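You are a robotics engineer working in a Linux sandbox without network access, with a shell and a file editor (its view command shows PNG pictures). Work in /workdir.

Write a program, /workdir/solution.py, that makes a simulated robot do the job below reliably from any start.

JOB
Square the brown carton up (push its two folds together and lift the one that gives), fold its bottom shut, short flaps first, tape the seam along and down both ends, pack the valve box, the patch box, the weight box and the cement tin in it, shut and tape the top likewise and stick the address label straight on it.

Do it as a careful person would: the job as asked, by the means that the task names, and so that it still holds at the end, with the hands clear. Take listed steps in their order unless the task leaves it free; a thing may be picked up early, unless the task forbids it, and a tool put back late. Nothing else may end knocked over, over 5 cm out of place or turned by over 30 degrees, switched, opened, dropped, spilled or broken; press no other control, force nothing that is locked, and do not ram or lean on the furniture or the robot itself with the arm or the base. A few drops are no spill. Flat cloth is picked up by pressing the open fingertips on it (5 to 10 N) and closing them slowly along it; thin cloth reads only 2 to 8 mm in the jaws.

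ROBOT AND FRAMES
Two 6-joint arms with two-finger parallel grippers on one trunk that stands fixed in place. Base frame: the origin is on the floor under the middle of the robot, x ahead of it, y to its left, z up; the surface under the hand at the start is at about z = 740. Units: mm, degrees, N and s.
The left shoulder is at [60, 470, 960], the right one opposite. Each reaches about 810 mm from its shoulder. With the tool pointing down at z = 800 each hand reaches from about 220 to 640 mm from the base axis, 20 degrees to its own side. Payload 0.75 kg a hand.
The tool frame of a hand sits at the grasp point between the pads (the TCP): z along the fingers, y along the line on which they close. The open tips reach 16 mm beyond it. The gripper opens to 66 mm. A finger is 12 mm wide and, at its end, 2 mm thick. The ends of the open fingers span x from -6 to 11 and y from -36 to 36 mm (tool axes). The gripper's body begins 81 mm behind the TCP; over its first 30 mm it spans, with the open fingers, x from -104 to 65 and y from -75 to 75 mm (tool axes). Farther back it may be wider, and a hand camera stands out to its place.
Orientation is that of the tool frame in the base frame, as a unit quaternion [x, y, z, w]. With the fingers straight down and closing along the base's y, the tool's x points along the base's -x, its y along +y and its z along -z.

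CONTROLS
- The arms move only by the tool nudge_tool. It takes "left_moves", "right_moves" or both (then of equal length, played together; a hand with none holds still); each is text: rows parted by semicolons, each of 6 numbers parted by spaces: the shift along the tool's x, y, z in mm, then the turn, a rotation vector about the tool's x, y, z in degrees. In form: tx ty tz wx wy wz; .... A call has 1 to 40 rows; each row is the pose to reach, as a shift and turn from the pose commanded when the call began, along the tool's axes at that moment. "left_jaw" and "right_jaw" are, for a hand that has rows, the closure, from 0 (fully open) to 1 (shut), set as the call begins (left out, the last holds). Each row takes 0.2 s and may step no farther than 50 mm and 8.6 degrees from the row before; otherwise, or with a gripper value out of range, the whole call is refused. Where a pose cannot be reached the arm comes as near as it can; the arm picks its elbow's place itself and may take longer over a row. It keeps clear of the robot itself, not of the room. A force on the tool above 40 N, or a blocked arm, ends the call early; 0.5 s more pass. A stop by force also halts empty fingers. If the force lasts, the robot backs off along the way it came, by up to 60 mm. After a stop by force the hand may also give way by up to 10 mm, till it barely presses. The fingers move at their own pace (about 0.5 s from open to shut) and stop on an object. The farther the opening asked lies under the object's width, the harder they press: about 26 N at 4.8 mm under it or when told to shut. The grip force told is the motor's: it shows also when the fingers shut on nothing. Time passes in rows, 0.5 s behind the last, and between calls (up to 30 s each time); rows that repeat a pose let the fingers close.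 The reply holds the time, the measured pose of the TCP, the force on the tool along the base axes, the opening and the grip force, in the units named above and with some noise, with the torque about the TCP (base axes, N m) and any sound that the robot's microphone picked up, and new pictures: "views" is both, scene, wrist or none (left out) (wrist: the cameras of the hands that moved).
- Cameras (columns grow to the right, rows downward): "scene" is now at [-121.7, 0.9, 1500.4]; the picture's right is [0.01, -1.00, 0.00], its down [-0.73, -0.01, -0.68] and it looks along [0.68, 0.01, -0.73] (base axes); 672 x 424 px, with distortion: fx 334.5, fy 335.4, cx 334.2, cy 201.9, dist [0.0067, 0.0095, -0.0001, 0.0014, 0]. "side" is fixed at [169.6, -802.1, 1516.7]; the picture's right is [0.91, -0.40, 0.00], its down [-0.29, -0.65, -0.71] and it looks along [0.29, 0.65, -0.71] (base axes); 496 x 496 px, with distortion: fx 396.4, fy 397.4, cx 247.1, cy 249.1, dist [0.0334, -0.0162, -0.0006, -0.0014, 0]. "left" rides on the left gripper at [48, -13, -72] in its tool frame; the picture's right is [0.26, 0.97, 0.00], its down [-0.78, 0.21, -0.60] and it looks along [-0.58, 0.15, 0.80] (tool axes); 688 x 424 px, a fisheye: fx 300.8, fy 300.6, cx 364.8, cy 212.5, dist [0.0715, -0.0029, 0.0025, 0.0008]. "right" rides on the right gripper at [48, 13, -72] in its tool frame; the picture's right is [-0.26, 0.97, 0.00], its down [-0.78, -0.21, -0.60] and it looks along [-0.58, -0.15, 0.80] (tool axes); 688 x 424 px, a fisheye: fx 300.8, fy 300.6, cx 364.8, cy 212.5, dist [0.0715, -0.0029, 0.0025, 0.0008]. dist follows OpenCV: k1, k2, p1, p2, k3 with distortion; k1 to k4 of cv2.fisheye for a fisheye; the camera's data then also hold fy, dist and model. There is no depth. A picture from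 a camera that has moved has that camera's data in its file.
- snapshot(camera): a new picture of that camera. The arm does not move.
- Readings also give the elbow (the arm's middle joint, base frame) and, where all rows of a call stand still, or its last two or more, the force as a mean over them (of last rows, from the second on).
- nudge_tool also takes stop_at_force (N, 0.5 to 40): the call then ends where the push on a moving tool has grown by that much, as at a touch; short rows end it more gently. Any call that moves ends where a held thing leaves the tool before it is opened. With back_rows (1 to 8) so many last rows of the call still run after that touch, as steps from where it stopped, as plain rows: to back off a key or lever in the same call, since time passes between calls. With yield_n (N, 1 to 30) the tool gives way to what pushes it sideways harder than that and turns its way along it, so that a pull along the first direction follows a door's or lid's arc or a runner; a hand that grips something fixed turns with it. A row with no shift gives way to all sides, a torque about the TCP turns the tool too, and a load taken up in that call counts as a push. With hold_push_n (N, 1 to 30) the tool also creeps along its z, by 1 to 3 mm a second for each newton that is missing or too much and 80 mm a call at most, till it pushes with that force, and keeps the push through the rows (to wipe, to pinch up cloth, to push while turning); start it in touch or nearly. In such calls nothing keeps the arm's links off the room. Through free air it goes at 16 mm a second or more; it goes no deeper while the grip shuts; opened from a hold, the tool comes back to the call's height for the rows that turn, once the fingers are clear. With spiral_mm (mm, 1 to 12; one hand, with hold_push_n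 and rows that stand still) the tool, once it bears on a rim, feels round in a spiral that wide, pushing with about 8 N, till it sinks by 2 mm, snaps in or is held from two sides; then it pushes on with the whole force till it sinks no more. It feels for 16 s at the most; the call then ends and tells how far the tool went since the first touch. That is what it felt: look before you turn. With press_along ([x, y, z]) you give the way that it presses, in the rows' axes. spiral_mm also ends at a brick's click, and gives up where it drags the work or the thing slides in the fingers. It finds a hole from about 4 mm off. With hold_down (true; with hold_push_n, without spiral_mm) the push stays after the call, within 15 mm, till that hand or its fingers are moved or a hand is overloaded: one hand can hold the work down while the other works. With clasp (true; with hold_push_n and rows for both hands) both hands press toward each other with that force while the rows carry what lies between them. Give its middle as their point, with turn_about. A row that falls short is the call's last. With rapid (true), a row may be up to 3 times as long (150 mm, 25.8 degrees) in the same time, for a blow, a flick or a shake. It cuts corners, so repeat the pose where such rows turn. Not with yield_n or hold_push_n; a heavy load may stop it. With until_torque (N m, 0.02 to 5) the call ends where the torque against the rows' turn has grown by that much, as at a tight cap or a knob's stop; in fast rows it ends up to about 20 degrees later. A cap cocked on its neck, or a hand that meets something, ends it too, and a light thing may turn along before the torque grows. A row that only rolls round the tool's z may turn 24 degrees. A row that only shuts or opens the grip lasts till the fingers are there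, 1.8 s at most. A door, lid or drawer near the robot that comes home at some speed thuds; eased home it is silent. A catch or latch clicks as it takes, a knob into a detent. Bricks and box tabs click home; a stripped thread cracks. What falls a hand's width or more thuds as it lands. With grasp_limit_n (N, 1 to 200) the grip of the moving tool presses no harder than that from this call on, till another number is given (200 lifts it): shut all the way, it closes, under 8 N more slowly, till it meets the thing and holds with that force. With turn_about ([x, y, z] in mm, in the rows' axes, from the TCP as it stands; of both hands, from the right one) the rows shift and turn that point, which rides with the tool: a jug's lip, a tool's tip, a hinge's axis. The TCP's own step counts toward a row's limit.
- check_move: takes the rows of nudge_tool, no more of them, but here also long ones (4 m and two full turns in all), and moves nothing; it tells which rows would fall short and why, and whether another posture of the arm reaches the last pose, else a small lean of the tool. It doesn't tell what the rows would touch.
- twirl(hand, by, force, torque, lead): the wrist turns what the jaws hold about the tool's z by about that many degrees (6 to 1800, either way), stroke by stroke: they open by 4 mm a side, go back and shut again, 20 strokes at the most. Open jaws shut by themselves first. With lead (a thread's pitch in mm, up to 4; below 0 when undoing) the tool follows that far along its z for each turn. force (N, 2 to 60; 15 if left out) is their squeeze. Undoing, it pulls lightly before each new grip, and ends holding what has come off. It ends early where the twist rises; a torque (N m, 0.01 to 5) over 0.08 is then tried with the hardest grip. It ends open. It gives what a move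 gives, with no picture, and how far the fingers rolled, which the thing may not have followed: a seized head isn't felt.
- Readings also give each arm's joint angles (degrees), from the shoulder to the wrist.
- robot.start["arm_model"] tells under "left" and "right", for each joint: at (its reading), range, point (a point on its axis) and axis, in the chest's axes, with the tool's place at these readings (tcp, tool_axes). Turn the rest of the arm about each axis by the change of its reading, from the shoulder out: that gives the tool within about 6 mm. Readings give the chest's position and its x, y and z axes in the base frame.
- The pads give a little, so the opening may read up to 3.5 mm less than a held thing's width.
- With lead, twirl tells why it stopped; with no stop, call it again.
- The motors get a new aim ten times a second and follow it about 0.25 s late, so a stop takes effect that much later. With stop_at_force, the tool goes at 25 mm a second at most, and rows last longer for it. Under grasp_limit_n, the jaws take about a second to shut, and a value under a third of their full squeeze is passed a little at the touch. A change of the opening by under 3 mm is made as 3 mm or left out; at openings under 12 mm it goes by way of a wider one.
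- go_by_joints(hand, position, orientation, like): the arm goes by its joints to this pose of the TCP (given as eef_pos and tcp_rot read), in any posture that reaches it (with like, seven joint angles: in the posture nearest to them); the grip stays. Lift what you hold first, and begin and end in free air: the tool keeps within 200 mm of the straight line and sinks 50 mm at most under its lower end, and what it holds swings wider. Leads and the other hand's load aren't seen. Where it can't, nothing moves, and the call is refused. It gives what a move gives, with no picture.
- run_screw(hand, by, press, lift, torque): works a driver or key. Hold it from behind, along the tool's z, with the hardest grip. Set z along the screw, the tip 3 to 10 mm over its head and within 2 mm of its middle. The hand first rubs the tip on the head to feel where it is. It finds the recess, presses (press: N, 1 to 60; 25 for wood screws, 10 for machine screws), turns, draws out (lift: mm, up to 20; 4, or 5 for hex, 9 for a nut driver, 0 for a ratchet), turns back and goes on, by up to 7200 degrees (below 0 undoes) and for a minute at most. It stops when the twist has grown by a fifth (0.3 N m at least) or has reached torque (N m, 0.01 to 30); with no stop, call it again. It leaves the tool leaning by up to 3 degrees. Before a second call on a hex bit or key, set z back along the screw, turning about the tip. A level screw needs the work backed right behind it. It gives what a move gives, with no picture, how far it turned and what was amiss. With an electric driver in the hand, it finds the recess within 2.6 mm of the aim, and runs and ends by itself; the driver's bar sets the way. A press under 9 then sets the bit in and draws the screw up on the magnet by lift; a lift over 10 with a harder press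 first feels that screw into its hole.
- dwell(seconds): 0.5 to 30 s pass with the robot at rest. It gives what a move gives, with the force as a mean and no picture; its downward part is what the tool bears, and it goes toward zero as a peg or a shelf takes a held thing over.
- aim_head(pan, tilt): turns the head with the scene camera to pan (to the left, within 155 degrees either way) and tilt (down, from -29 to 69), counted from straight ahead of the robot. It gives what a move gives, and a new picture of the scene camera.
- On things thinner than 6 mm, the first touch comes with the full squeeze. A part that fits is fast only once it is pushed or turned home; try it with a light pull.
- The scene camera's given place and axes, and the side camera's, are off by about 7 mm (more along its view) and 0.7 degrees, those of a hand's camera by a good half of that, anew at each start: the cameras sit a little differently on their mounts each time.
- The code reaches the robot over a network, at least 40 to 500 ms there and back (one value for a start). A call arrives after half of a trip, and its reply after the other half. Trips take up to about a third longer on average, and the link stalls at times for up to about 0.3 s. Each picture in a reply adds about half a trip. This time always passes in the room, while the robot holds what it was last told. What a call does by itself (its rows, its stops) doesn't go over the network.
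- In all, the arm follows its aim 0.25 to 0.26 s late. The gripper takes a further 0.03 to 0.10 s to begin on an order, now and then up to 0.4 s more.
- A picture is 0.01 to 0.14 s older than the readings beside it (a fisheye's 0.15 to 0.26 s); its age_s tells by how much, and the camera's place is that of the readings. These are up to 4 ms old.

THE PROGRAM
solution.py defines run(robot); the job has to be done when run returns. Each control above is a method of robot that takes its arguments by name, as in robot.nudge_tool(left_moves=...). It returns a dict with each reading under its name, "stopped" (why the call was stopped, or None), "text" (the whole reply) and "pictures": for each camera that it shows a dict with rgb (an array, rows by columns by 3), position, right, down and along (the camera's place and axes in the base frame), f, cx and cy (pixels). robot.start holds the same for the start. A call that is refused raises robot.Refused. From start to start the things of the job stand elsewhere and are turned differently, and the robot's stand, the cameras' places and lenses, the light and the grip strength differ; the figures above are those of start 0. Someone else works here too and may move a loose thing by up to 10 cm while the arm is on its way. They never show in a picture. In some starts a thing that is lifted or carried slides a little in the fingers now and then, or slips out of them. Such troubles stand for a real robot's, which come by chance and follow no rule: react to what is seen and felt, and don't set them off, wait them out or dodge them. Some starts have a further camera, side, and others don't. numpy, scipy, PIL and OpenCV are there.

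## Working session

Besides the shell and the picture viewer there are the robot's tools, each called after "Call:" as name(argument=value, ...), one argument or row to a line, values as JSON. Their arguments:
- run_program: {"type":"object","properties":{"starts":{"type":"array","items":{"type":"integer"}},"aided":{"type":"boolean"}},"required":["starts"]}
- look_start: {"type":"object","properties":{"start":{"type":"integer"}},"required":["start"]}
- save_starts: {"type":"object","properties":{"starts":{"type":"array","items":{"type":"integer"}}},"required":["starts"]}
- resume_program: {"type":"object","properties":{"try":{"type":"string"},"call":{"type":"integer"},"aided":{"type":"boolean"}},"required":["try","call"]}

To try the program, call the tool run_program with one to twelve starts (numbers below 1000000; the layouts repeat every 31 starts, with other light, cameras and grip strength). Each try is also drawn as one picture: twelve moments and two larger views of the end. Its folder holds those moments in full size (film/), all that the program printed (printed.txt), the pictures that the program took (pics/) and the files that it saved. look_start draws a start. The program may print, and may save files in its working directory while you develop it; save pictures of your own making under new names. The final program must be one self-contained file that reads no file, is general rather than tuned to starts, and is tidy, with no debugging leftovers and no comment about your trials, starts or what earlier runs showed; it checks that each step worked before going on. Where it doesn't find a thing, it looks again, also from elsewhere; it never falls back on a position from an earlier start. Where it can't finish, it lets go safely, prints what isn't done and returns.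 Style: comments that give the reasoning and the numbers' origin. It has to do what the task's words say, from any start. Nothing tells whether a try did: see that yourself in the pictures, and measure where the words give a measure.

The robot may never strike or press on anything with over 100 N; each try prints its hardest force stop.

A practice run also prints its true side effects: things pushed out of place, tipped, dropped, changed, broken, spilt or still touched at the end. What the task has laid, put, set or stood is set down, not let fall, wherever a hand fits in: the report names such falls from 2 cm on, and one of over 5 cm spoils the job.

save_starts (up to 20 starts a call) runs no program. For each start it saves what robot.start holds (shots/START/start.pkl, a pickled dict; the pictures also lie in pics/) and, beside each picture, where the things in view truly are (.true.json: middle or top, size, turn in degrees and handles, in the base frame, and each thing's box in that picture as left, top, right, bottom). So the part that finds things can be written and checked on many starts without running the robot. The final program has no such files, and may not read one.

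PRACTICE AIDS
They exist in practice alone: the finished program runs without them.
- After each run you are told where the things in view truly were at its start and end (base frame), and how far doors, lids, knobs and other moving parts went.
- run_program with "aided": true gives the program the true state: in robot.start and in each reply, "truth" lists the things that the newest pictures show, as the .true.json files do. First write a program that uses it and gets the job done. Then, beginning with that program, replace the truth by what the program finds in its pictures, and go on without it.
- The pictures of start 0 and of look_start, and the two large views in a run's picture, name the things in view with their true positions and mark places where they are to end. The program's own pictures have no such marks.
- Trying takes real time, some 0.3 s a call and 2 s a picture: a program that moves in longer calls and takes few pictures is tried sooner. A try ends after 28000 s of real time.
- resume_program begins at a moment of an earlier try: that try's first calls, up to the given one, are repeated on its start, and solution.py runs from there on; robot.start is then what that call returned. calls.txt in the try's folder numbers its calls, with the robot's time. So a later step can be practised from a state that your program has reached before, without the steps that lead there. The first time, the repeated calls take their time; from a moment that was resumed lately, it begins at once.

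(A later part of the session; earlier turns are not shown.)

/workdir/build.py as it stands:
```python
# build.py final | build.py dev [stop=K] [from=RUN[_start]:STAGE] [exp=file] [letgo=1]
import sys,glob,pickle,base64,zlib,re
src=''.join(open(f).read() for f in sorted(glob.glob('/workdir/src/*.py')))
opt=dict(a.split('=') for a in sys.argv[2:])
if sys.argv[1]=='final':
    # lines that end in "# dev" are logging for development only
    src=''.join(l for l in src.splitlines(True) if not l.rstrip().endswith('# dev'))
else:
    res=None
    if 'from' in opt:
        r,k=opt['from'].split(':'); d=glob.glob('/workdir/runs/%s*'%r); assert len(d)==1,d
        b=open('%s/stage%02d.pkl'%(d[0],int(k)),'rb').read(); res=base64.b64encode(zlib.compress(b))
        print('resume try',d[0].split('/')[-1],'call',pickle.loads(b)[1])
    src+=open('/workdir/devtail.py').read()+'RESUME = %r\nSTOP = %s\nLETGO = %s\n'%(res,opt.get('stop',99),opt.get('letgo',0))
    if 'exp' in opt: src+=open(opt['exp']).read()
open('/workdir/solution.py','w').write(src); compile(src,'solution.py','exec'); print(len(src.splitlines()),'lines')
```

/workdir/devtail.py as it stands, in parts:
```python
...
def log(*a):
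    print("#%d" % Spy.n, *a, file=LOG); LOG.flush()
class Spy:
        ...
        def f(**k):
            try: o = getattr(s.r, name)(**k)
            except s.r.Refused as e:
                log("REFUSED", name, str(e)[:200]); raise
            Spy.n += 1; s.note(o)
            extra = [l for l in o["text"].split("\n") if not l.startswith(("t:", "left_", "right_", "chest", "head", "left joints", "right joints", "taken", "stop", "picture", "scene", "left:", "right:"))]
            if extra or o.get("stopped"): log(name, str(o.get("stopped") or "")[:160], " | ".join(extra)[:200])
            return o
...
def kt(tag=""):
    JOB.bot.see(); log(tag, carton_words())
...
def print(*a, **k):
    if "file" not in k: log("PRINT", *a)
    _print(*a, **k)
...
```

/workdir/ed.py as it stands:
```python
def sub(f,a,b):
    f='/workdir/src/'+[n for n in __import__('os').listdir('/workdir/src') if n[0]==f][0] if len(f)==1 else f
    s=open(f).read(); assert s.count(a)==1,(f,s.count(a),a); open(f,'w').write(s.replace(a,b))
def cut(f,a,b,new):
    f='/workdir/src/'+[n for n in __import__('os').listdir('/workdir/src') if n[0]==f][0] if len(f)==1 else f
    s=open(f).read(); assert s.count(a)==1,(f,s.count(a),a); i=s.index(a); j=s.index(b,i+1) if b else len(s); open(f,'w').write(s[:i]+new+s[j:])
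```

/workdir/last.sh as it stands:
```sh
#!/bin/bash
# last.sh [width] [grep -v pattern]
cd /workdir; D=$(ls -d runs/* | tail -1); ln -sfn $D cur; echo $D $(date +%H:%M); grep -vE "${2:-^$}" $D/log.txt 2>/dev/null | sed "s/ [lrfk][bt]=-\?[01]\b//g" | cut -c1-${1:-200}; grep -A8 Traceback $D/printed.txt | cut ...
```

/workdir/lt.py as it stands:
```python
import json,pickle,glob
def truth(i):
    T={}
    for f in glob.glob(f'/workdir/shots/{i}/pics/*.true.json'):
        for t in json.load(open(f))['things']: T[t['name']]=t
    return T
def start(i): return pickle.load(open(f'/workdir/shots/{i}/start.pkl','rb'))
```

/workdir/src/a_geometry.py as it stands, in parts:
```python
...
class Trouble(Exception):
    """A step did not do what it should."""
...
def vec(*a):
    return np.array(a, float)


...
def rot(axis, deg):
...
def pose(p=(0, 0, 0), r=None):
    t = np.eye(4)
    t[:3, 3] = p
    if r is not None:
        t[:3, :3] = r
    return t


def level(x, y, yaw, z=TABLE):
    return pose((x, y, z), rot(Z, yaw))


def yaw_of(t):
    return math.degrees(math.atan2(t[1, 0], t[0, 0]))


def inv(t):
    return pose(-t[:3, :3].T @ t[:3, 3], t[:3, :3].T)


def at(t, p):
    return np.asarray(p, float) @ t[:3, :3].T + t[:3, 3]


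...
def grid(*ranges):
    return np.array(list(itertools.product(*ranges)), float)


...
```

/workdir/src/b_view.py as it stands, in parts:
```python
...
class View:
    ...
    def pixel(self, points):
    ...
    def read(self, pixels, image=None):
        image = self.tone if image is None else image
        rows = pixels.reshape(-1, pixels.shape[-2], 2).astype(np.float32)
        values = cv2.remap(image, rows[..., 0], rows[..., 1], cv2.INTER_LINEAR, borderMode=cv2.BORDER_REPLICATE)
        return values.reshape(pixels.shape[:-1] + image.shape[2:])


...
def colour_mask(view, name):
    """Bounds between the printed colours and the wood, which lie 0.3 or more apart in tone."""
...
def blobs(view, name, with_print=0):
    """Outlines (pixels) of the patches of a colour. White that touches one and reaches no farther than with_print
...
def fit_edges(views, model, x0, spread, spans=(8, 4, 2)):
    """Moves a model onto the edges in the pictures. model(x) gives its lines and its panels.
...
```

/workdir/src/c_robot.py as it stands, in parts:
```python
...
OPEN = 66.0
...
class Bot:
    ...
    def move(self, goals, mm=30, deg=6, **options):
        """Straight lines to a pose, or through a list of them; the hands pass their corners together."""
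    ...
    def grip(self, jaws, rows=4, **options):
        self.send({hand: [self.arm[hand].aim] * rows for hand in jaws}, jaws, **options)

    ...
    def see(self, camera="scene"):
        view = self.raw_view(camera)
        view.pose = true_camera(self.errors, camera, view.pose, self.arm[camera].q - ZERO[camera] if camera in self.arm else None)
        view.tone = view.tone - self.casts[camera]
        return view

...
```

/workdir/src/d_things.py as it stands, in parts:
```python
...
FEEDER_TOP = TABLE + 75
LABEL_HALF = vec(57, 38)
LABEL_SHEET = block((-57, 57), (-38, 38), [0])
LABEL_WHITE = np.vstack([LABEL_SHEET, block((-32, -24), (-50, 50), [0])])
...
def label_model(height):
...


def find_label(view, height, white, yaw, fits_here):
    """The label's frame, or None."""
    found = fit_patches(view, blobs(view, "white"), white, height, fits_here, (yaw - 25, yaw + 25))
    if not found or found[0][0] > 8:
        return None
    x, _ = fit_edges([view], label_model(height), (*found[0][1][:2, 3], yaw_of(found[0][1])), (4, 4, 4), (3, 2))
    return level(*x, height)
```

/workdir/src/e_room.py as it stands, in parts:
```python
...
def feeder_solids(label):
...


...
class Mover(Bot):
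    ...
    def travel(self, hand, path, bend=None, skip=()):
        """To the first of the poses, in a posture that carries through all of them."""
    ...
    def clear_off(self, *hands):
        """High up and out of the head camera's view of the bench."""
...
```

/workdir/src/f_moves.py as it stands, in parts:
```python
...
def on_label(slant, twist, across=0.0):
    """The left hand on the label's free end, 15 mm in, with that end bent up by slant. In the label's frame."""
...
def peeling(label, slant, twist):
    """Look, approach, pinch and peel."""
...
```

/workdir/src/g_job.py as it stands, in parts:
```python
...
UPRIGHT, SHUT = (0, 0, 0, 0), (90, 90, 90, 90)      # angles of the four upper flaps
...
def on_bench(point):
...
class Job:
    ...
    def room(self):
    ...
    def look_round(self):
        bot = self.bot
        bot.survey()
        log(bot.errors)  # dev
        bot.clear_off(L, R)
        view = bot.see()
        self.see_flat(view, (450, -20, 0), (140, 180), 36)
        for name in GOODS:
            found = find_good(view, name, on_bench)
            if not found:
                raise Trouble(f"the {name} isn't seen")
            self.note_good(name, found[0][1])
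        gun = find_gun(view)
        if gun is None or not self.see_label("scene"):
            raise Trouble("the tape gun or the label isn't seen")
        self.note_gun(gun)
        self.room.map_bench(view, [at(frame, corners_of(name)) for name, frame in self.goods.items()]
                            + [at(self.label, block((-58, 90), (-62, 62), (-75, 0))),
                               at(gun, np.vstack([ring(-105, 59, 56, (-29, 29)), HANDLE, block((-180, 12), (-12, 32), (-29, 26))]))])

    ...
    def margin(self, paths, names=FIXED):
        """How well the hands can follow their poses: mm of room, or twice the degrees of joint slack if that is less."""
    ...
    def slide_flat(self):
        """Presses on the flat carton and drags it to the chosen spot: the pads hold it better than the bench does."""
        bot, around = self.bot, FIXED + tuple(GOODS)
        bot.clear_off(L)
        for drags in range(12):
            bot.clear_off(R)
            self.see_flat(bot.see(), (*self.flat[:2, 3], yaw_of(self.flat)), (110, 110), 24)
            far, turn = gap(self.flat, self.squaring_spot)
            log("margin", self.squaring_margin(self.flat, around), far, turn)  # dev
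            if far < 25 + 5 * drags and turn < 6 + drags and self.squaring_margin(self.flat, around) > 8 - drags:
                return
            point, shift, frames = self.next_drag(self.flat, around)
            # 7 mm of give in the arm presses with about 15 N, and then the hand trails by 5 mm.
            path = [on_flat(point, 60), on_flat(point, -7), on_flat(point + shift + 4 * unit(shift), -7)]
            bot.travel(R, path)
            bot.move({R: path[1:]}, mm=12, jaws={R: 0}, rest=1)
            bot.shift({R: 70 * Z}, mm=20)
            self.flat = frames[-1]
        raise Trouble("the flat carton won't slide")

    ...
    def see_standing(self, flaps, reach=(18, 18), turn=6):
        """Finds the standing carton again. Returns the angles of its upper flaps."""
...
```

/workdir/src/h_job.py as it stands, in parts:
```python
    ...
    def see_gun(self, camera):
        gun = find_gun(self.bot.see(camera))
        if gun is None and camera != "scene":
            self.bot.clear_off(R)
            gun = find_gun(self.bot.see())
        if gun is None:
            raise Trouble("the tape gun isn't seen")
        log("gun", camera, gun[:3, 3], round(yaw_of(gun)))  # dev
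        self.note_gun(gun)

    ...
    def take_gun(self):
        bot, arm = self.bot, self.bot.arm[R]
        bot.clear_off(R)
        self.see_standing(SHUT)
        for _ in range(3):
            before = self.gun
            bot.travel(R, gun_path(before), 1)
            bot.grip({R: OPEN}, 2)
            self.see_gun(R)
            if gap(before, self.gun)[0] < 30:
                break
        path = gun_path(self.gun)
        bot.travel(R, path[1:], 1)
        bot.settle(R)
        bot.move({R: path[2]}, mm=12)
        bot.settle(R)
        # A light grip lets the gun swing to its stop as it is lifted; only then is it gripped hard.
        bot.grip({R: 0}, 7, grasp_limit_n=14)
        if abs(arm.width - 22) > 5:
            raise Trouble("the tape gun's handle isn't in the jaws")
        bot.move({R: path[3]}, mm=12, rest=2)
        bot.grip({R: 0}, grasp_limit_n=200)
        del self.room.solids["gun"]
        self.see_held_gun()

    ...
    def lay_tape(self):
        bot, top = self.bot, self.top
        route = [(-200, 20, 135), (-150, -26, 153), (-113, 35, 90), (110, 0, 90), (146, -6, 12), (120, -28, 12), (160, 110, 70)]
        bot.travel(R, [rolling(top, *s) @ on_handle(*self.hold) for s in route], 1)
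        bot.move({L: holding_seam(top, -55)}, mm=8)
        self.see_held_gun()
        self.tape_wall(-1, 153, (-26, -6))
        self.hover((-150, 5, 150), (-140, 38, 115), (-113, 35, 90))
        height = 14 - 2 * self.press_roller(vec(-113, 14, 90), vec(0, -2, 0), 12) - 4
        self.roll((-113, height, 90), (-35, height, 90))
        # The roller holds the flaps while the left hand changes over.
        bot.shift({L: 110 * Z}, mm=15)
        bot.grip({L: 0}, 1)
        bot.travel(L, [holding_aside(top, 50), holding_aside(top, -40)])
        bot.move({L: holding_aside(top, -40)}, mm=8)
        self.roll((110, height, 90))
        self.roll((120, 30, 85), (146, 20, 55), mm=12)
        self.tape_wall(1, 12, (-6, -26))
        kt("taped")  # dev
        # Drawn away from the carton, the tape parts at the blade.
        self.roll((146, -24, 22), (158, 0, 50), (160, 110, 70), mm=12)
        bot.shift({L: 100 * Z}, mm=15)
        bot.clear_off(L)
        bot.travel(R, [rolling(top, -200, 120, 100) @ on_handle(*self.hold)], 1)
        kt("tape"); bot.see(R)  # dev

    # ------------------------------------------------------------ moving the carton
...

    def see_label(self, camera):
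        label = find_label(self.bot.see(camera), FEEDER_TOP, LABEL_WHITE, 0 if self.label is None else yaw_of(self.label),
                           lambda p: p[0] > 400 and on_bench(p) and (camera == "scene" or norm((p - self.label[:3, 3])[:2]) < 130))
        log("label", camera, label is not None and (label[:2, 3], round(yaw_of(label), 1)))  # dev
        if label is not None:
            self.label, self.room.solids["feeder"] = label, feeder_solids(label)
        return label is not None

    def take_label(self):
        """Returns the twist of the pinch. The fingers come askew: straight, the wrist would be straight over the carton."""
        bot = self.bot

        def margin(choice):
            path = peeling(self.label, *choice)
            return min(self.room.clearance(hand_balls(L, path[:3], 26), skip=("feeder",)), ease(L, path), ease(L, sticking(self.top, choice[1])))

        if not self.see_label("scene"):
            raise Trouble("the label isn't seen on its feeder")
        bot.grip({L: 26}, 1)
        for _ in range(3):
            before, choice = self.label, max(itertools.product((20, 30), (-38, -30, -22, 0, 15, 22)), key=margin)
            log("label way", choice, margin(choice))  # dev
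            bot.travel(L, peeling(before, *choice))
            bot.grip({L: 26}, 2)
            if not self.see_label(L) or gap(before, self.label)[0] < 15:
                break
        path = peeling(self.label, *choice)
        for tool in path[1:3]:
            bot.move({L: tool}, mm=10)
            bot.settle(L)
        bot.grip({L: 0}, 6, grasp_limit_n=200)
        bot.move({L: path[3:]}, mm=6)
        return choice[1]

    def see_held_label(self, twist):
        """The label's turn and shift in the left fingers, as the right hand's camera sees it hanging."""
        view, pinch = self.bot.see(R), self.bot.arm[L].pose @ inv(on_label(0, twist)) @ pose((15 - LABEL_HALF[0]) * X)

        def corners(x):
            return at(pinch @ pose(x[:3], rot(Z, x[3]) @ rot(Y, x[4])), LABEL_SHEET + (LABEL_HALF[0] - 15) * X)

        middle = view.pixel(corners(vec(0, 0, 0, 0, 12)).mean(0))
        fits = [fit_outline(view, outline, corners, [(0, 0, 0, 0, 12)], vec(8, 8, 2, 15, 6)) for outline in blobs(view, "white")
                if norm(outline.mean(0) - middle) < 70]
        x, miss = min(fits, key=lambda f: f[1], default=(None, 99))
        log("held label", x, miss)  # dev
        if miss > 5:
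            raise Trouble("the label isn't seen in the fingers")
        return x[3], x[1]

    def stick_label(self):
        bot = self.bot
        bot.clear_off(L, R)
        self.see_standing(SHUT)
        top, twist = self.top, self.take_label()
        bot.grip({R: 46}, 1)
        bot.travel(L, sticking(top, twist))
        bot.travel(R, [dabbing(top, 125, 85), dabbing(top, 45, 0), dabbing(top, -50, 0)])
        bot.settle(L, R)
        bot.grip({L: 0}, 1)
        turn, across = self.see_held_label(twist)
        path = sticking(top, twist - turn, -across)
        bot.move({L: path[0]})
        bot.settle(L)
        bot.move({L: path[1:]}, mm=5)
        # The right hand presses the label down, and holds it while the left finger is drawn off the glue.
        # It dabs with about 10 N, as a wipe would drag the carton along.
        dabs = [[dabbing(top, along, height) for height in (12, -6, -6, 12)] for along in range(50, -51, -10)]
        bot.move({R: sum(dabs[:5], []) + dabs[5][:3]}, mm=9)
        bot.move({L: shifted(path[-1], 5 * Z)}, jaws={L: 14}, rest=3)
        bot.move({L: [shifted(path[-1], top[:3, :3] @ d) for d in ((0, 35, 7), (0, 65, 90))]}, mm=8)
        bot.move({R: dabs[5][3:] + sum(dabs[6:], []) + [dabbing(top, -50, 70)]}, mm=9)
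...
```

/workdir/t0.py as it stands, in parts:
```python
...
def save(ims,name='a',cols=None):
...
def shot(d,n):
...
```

Call:
resume_program(
  try="091_start0",
  call=509,
  aided=true,
)

```text
start 0: the program ran to its end; ended at 1083 s after 21 calls; force stops 0; side effects: depot label is still touched; picture: runs/095_start0/film.png
truly, at the start (base frame, mm): brown carton middle [440.0, -215.0, 742.0], turned -90.0 degrees; valve box middle [290.0, -31.0, 761.0], turned -102.0 degrees; brown carton inside top [395.0, -215.0, 828.0], turned -90.0 degrees; patch box middle [338.0, 147.0, 756.0], turned -21.0 degrees; weight box middle [435.0, 77.0, 757.0], turned 72.0 degrees; cement tin middle [445.0, 0.0, 766.0], turned -90.0 degrees; address label middle [555.0, 30.0, 815.0], turned -90.0 degrees; brown carton back wall middle [440.0, -385.0, 752.0], turned to 178.0 degrees (shut 90.0, open 0.0); brown carton back top flap middle [534.0, -385.0, 752.0], turned to 0.0 degrees (shut 90.0, open 0.0); brown carton right wall middle [440.0, -420.0, 745.0], turned to 2.0 degrees (shut 90.0, open 0.0); brown carton right top flap middle [530.0, -420.0, 745.0], turned to -0.0 degrees (shut 90.0, open 0.0); brown carton back bottom flap middle [346.0, -385.0, 752.0], turned to 0.0 degrees (shut 90.0, open 0.0); brown carton front top flap middle [534.0, -215.0, 742.0], turned to 0.0 degrees (shut 90.0, open 0.0); brown carton right bottom flap middle [350.0, -420.0, 745.0], turned to -0.0 degrees (shut 90.0, open 0.0); brown carton left wall middle [440.0, -180.0, 749.0], turned to 2.0 degrees (shut 90.0, open 0.0); brown carton left top flap middle [530.0, -180.0, 749.0], turned to 0.0 degrees (shut 90.0, open 0.0)
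truly, at the end (base frame, mm): brown carton middle [450.0, -117.0, 792.0], turned -51.0 degrees; address label middle [429.0, -154.0, 911.0], turned -144.0 degrees; brown carton front top flap middle [416.0, -144.0, 843.0], turned to 90.3 degrees (shut 90.0, open 0.0); brown carton right top flap middle [431.0, -235.0, 839.0], turned to 90.0 degrees (shut 90.0, open 0.0); brown carton left top flap middle [334.0, -111.0, 839.0], turned to 90.0 degrees (shut 90.0, open 0.0); brown carton back top flap middle [350.0, -201.0, 843.0], turned to 90.2 degrees (shut 90.0, open 0.0); brown carton right wall middle [459.0, -268.0, 792.0], turned to 88.7 degrees (shut 90.0, open 0.0); brown carton left wall middle [307.0, -77.0, 792.0], turned to 88.7 degrees (shut 90.0, open 0.0); brown carton back wall middle [316.0, -228.0, 792.0], turned to 91.3 degrees (shut 90.0, open 0.0); label feeder middle [581.0, 30.0, 777.0], turned -90.0 degrees; leaflet middle [819.0, -320.0, 873.0], turned -90.0 degrees; red tape gun middle [458.0, -623.0, 769.0], turned 8.0 degrees; spare tape roll middle [470.0, 250.0, 764.0], turned -90.0 degrees
truly, parts that move: brown carton back wall turns from 90 (shut) to 0 (open) degrees: 178 at the start, 91.3 to 178 on the way, 91.3 at the end; brown carton back top flap turns from 90 (shut) to 0 (open) degrees: 0 at the start, 0 to 90.2 on the way, 90.2 at the end; brown carton right wall turns from 90 (shut) to 0 (open) degrees: 2 at the start, 2 to 88.7 on the way, 88.7 at the end; brown carton right top flap turns from 90 (shut) to 0 (open) degrees: -0 at the start, -0 to 90 on the way, 90 at the end; brown carton back bottom flap turns from 90 (shut) to 0 (open) degrees: 0 at the start, 0 to 0 on the way, 0 at the end; brown carton front top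 flap turns from 90 (shut) to 0 (open) degrees: 0 at the start, 0 to 90.3 on the way, 90.3 at the end; brown carton right bottom flap turns from 90 (shut) to 0 (open) degrees: -0 at the start, -0 to -0 on the way, -0 at the end; brown carton left wall turns from 90 (shut) to 0 (open) degrees: 2 at the start, 2 to 88.7 on the way, 88.7 at the end
FAILED 18 stick_label Trouble("the label isn't seen in the fingers")
```

```bash
cd /workdir && ./last.sh 250
```

```text
runs/095_start0 07:13
#512 standing [ 388.7 -176.8   38.5    0.2   82.5   82.7   89.    78.5] 0.52 K [ 383.2 -172.5  792. ] yaw 38.4 l_z -0.00 h_z 1.00 th 89 rt=90 ft=90 kt=90
#513 label scene (array([562. ,  26.6]), -0.2)
#514 label way (20, -30) 18.31215129013589
#517 label left (array([566.4,  23. ]), 4.9)
#530 held label [  9.8  29.6  40.8 -24.1  31.1] 6.091318256399255
#530 FAILED 18 stick_label Trouble("the label isn't seen in the fingers") [('stick_label', 2072), ('see_held_label', 2059)]
```

```bash
cd /workdir && cat > t24.py <<'EOF'
exec(open('t0.py').read())
ims=[]
for n in (517,530):
    v=shot('095',n); im=v.rgb[:,:,::-1].copy(); im[colour_mask(v,'white')]//=np.uint8((2,1,2))
    for o in blobs(v,'white'): cv2.polylines(im,[o.astype(np.int32)],True,(0,0,255),1)
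    if n==530:
        pinch=v.arms[L]@inv(on_label(0,-30))@pose((15-57)*X)
        for p in v.pixel(at(pinch@pose(r=rot(Y,12)),LABEL_SHEET+42*X)): cv2.circle(im,tuple(p.astype(int)),3,(255,0,0),-1)
    ims.append(im)
save(ims)
EOF
python3 t24.py
```

```text
(no output)
```

View /workdir/v/a.png

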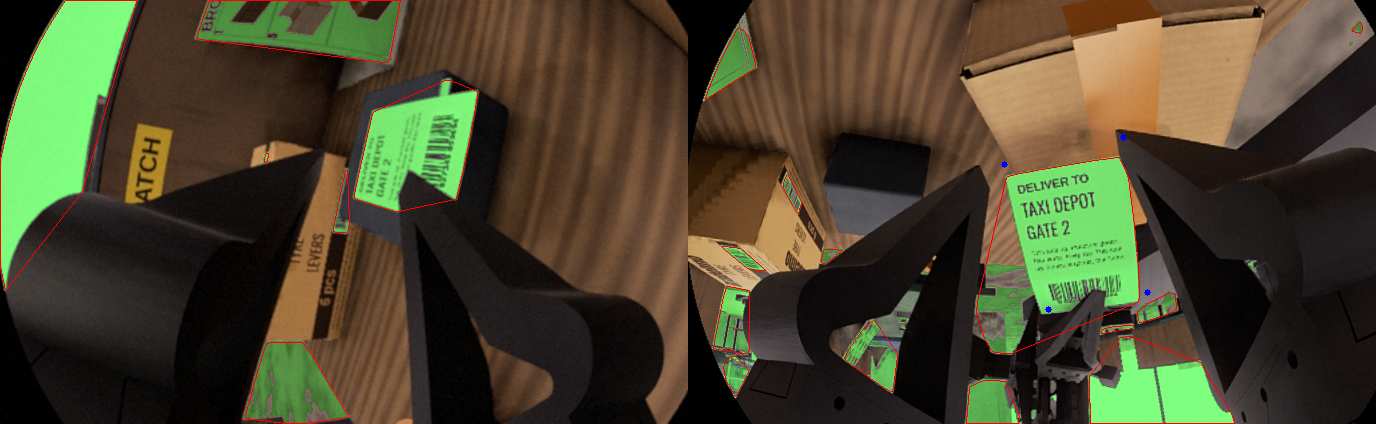

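```bash
cd /workdir && cat > /tmp/e1.py <<'EOF'
from ed import *
sub('d','''def find_label(''','''def held_label_model(pinch):
    """The label hanging from the fingertips at pinch. x: its shift along and across, its turn and its droop."""
    def model(x):
        spine = [vec(-15, 0, 0), vec(0, 0, 0)]
        for share in (0.55, 1.15, 1.3):
            spine.append(spine[-1] + 33 * rot(Y, share * x[3]) @ X)
        sides = [[point + side * LABEL_HALF[1] * Y for point in spine] for side in (1, -1)]
        lines = [pair for side in sides for pair in zip(side, side[1:])] + [(sides[0][-1], sides[1][-1])]
        return at(pinch @ level(*x[:3], 0), np.array(lines)), []
    return model


def find_label(''')
cut('h','    def see_label(','    def take_label(','''    def see_label(self):
        label = find_label(self.bot.see(), FEEDER_TOP, LABEL_WHITE, 0, lambda p: p[0] > 400 and on_bench(p))
        if label is None:
            raise Trouble("the label isn't seen on its feeder")
        log("label", label[:2, 3], round(yaw_of(label), 1))  # dev
        self.label, self.room.solids["feeder"] = label, feeder_solids(label)

''')
cut('h','        if not self.see_label("scene"):','        for tool in path[1:3]:','''        for _ in range(3):
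            bot.clear_off(L)
            self.see_label()
            choice = max(itertools.product((20, 30), (-38, -30, -22, 0, 15, 22)), key=margin)
            bot.travel(L, peeling(self.label, *choice))
            bot.grip({L: 26}, 3)
            x, support = fit_edges([bot.see(L)], label_model(FEEDER_TOP), (*self.label[:2, 3], yaw_of(self.label)), (4, 4, 2), (14, 8, 4))
            log("label way", choice, round(margin(choice)), x, "%.2f" % support)  # dev
            if support > 0.45:
                break
        path = peeling(level(*x, FEEDER_TOP) if support > 0.45 else self.label, *choice)
''')
cut('h','        def corners(x):','    def stick_label(','''        x, support = max((fit_edges([view], held_label_model(pinch), guess, (6, 6, 8, 6), (24, 12, 6, 3))
                          for guess in grid((-6, 6), [0], (-12, 0, 12), (10, 17))), key=lambda f: f[1])
        log("held label", x, "%.2f" % support)  # dev
        if support < 0.45:
            raise Trouble("the label isn't seen in the fingers")
        return x[2], x[1]

''')
sub('h','''pose((15 - LABEL_HALF[0]) * X)

''','''pose((15 - LABEL_HALF[0]) * X)
''')
sub('h','''        bot.clear_off(L, R)
        self.see_standing(SHUT)
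        top, twist = self.top, self.take_label()
        bot.grip({R: 46}, 1)
''','''        bot.clear_off(L, R)
        self.see_standing(SHUT)
        top, twist = self.top, self.take_label()
        bot.grip({R: OPEN}, 1)
''')
sub('h','''        bot.move({L: path[0]})
''','''        bot.grip({R: 46}, 1)
        bot.move({L: path[0]})
''')
sub('g','''        if gun is None or not self.see_label("scene"):
            raise Trouble("the tape gun or the label isn't seen")
''','''        if gun is None:
            raise Trouble("the tape gun isn't seen")
        self.see_label()
''')
EOF
python3 /tmp/e1.py; cat > t24.py <<'EOF'
exec(open('t0.py').read())
v=shot('095',517); print(fit_edges([v], label_model(FEEDER_TOP), (562,26.6,-.2), (4, 4, 2), (14, 8, 4)))
v=shot('094',517); print(fit_edges([v], label_model(FEEDER_TOP), (562,26.6,-.2), (4, 4, 2), (14, 8, 4)))
v=shot('095',530); pinch=v.arms[L]@inv(on_label(0,-30))@pose((15-57)*X)
for guess in grid((-6, 6), [0], (-12, 0, 12), (10, 17)): print(fit_edges([v], held_label_model(pinch), guess, (6, 6, 8, 6), (24, 12, 6, 3)))
print(v.T['address label'])
EOF
python3 t24.py; python3 build.py dev from=091:18
```

```text
(array([558.9,  25.7,   0.4]), 0.4289544799648208)
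(array([558.7,  26.1,   0.3]), 0.39657390845175916)
(array([ -6.4,   7. , -11.4,  11.7]), 0.3447949880878002)
(array([ -7.1,   7. , -10.7,  16. ]), 0.31322707452007925)
(array([-7.2,  6.5, -3. ,  8.1]), 0.6793344542277308)
(array([-7.4,  6.5, -3. ,  8.5]), 0.66208674022228)
(array([-7.2,  6.4, -3. ,  8.1]), 0.6845721901366855)
(array([-7.4,  6.4, -2.9,  8.5]), 0.6630058619115361)
(array([  5.5,   2.2, -17.7,  13.1]), 0.2275982191083461)
(array([ 10. ,   3.7, -10.5,  13.3]), 0.2736116234639141)
(array([ 6.1,  5.9, -3.2, 11.2]), 0.5100081195306401)
(array([ 7.2,  5.6, -2.5, 13.4]), 0.3601753832108772)
(array([ 5.7, -3.8,  6.3,  9.9]), 0.2396665786029651)
(array([ 6. , -6. ,  7.5, 17.5]), 0.2245732183409777)
{'name': 'address label', 'centre': [429.0, -154.0, 911.0], 'size': [76.0, 114.0, 0.0], 'yaw': -144.0, 'tilt': 43, 'foot_top_z': [874.0, 948.0]}
resume try 091_start0 call 509
2210 lines
```

```bash
cd /workdir && cat > /tmp/e1.py <<'EOF'
from ed import *
sub('h','''            if support > 0.45:
                break
        path = peeling(level(*x, FEEDER_TOP) if support > 0.45 else self.label, *choice)''','''            if support > 0.3:
                break
        path = peeling(level(*x, FEEDER_TOP) if support > 0.3 else self.label, *choice)''')
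sub('h','''        kt("tape"); bot.see(R)  # dev
''','''        bot.clear_off(R)
        log("tape", self.tape_marks())  # dev

    def tape_marks(self):
        """How much more orange the seam is than the card beside it: along the top and down the near end."""
        view = self.bot.see()
        spots = np.vstack([grid([0], np.linspace(-112, 112, 12), [2]), grid([0], [125], (-12, -32))])
        warmth = view.read(view.pixel(at(self.top, spots[:, None] + grid((-52, -42, 42, 52, -9, 9), [0], [0]))))[..., :2].sum(2)
        return 100 * (warmth[:, 4:].mean(1) - np.median(warmth[:, :4], axis=1))
''')
EOF
python3 /tmp/e1.py; python3 build.py dev
```

```text
2218 lines
```

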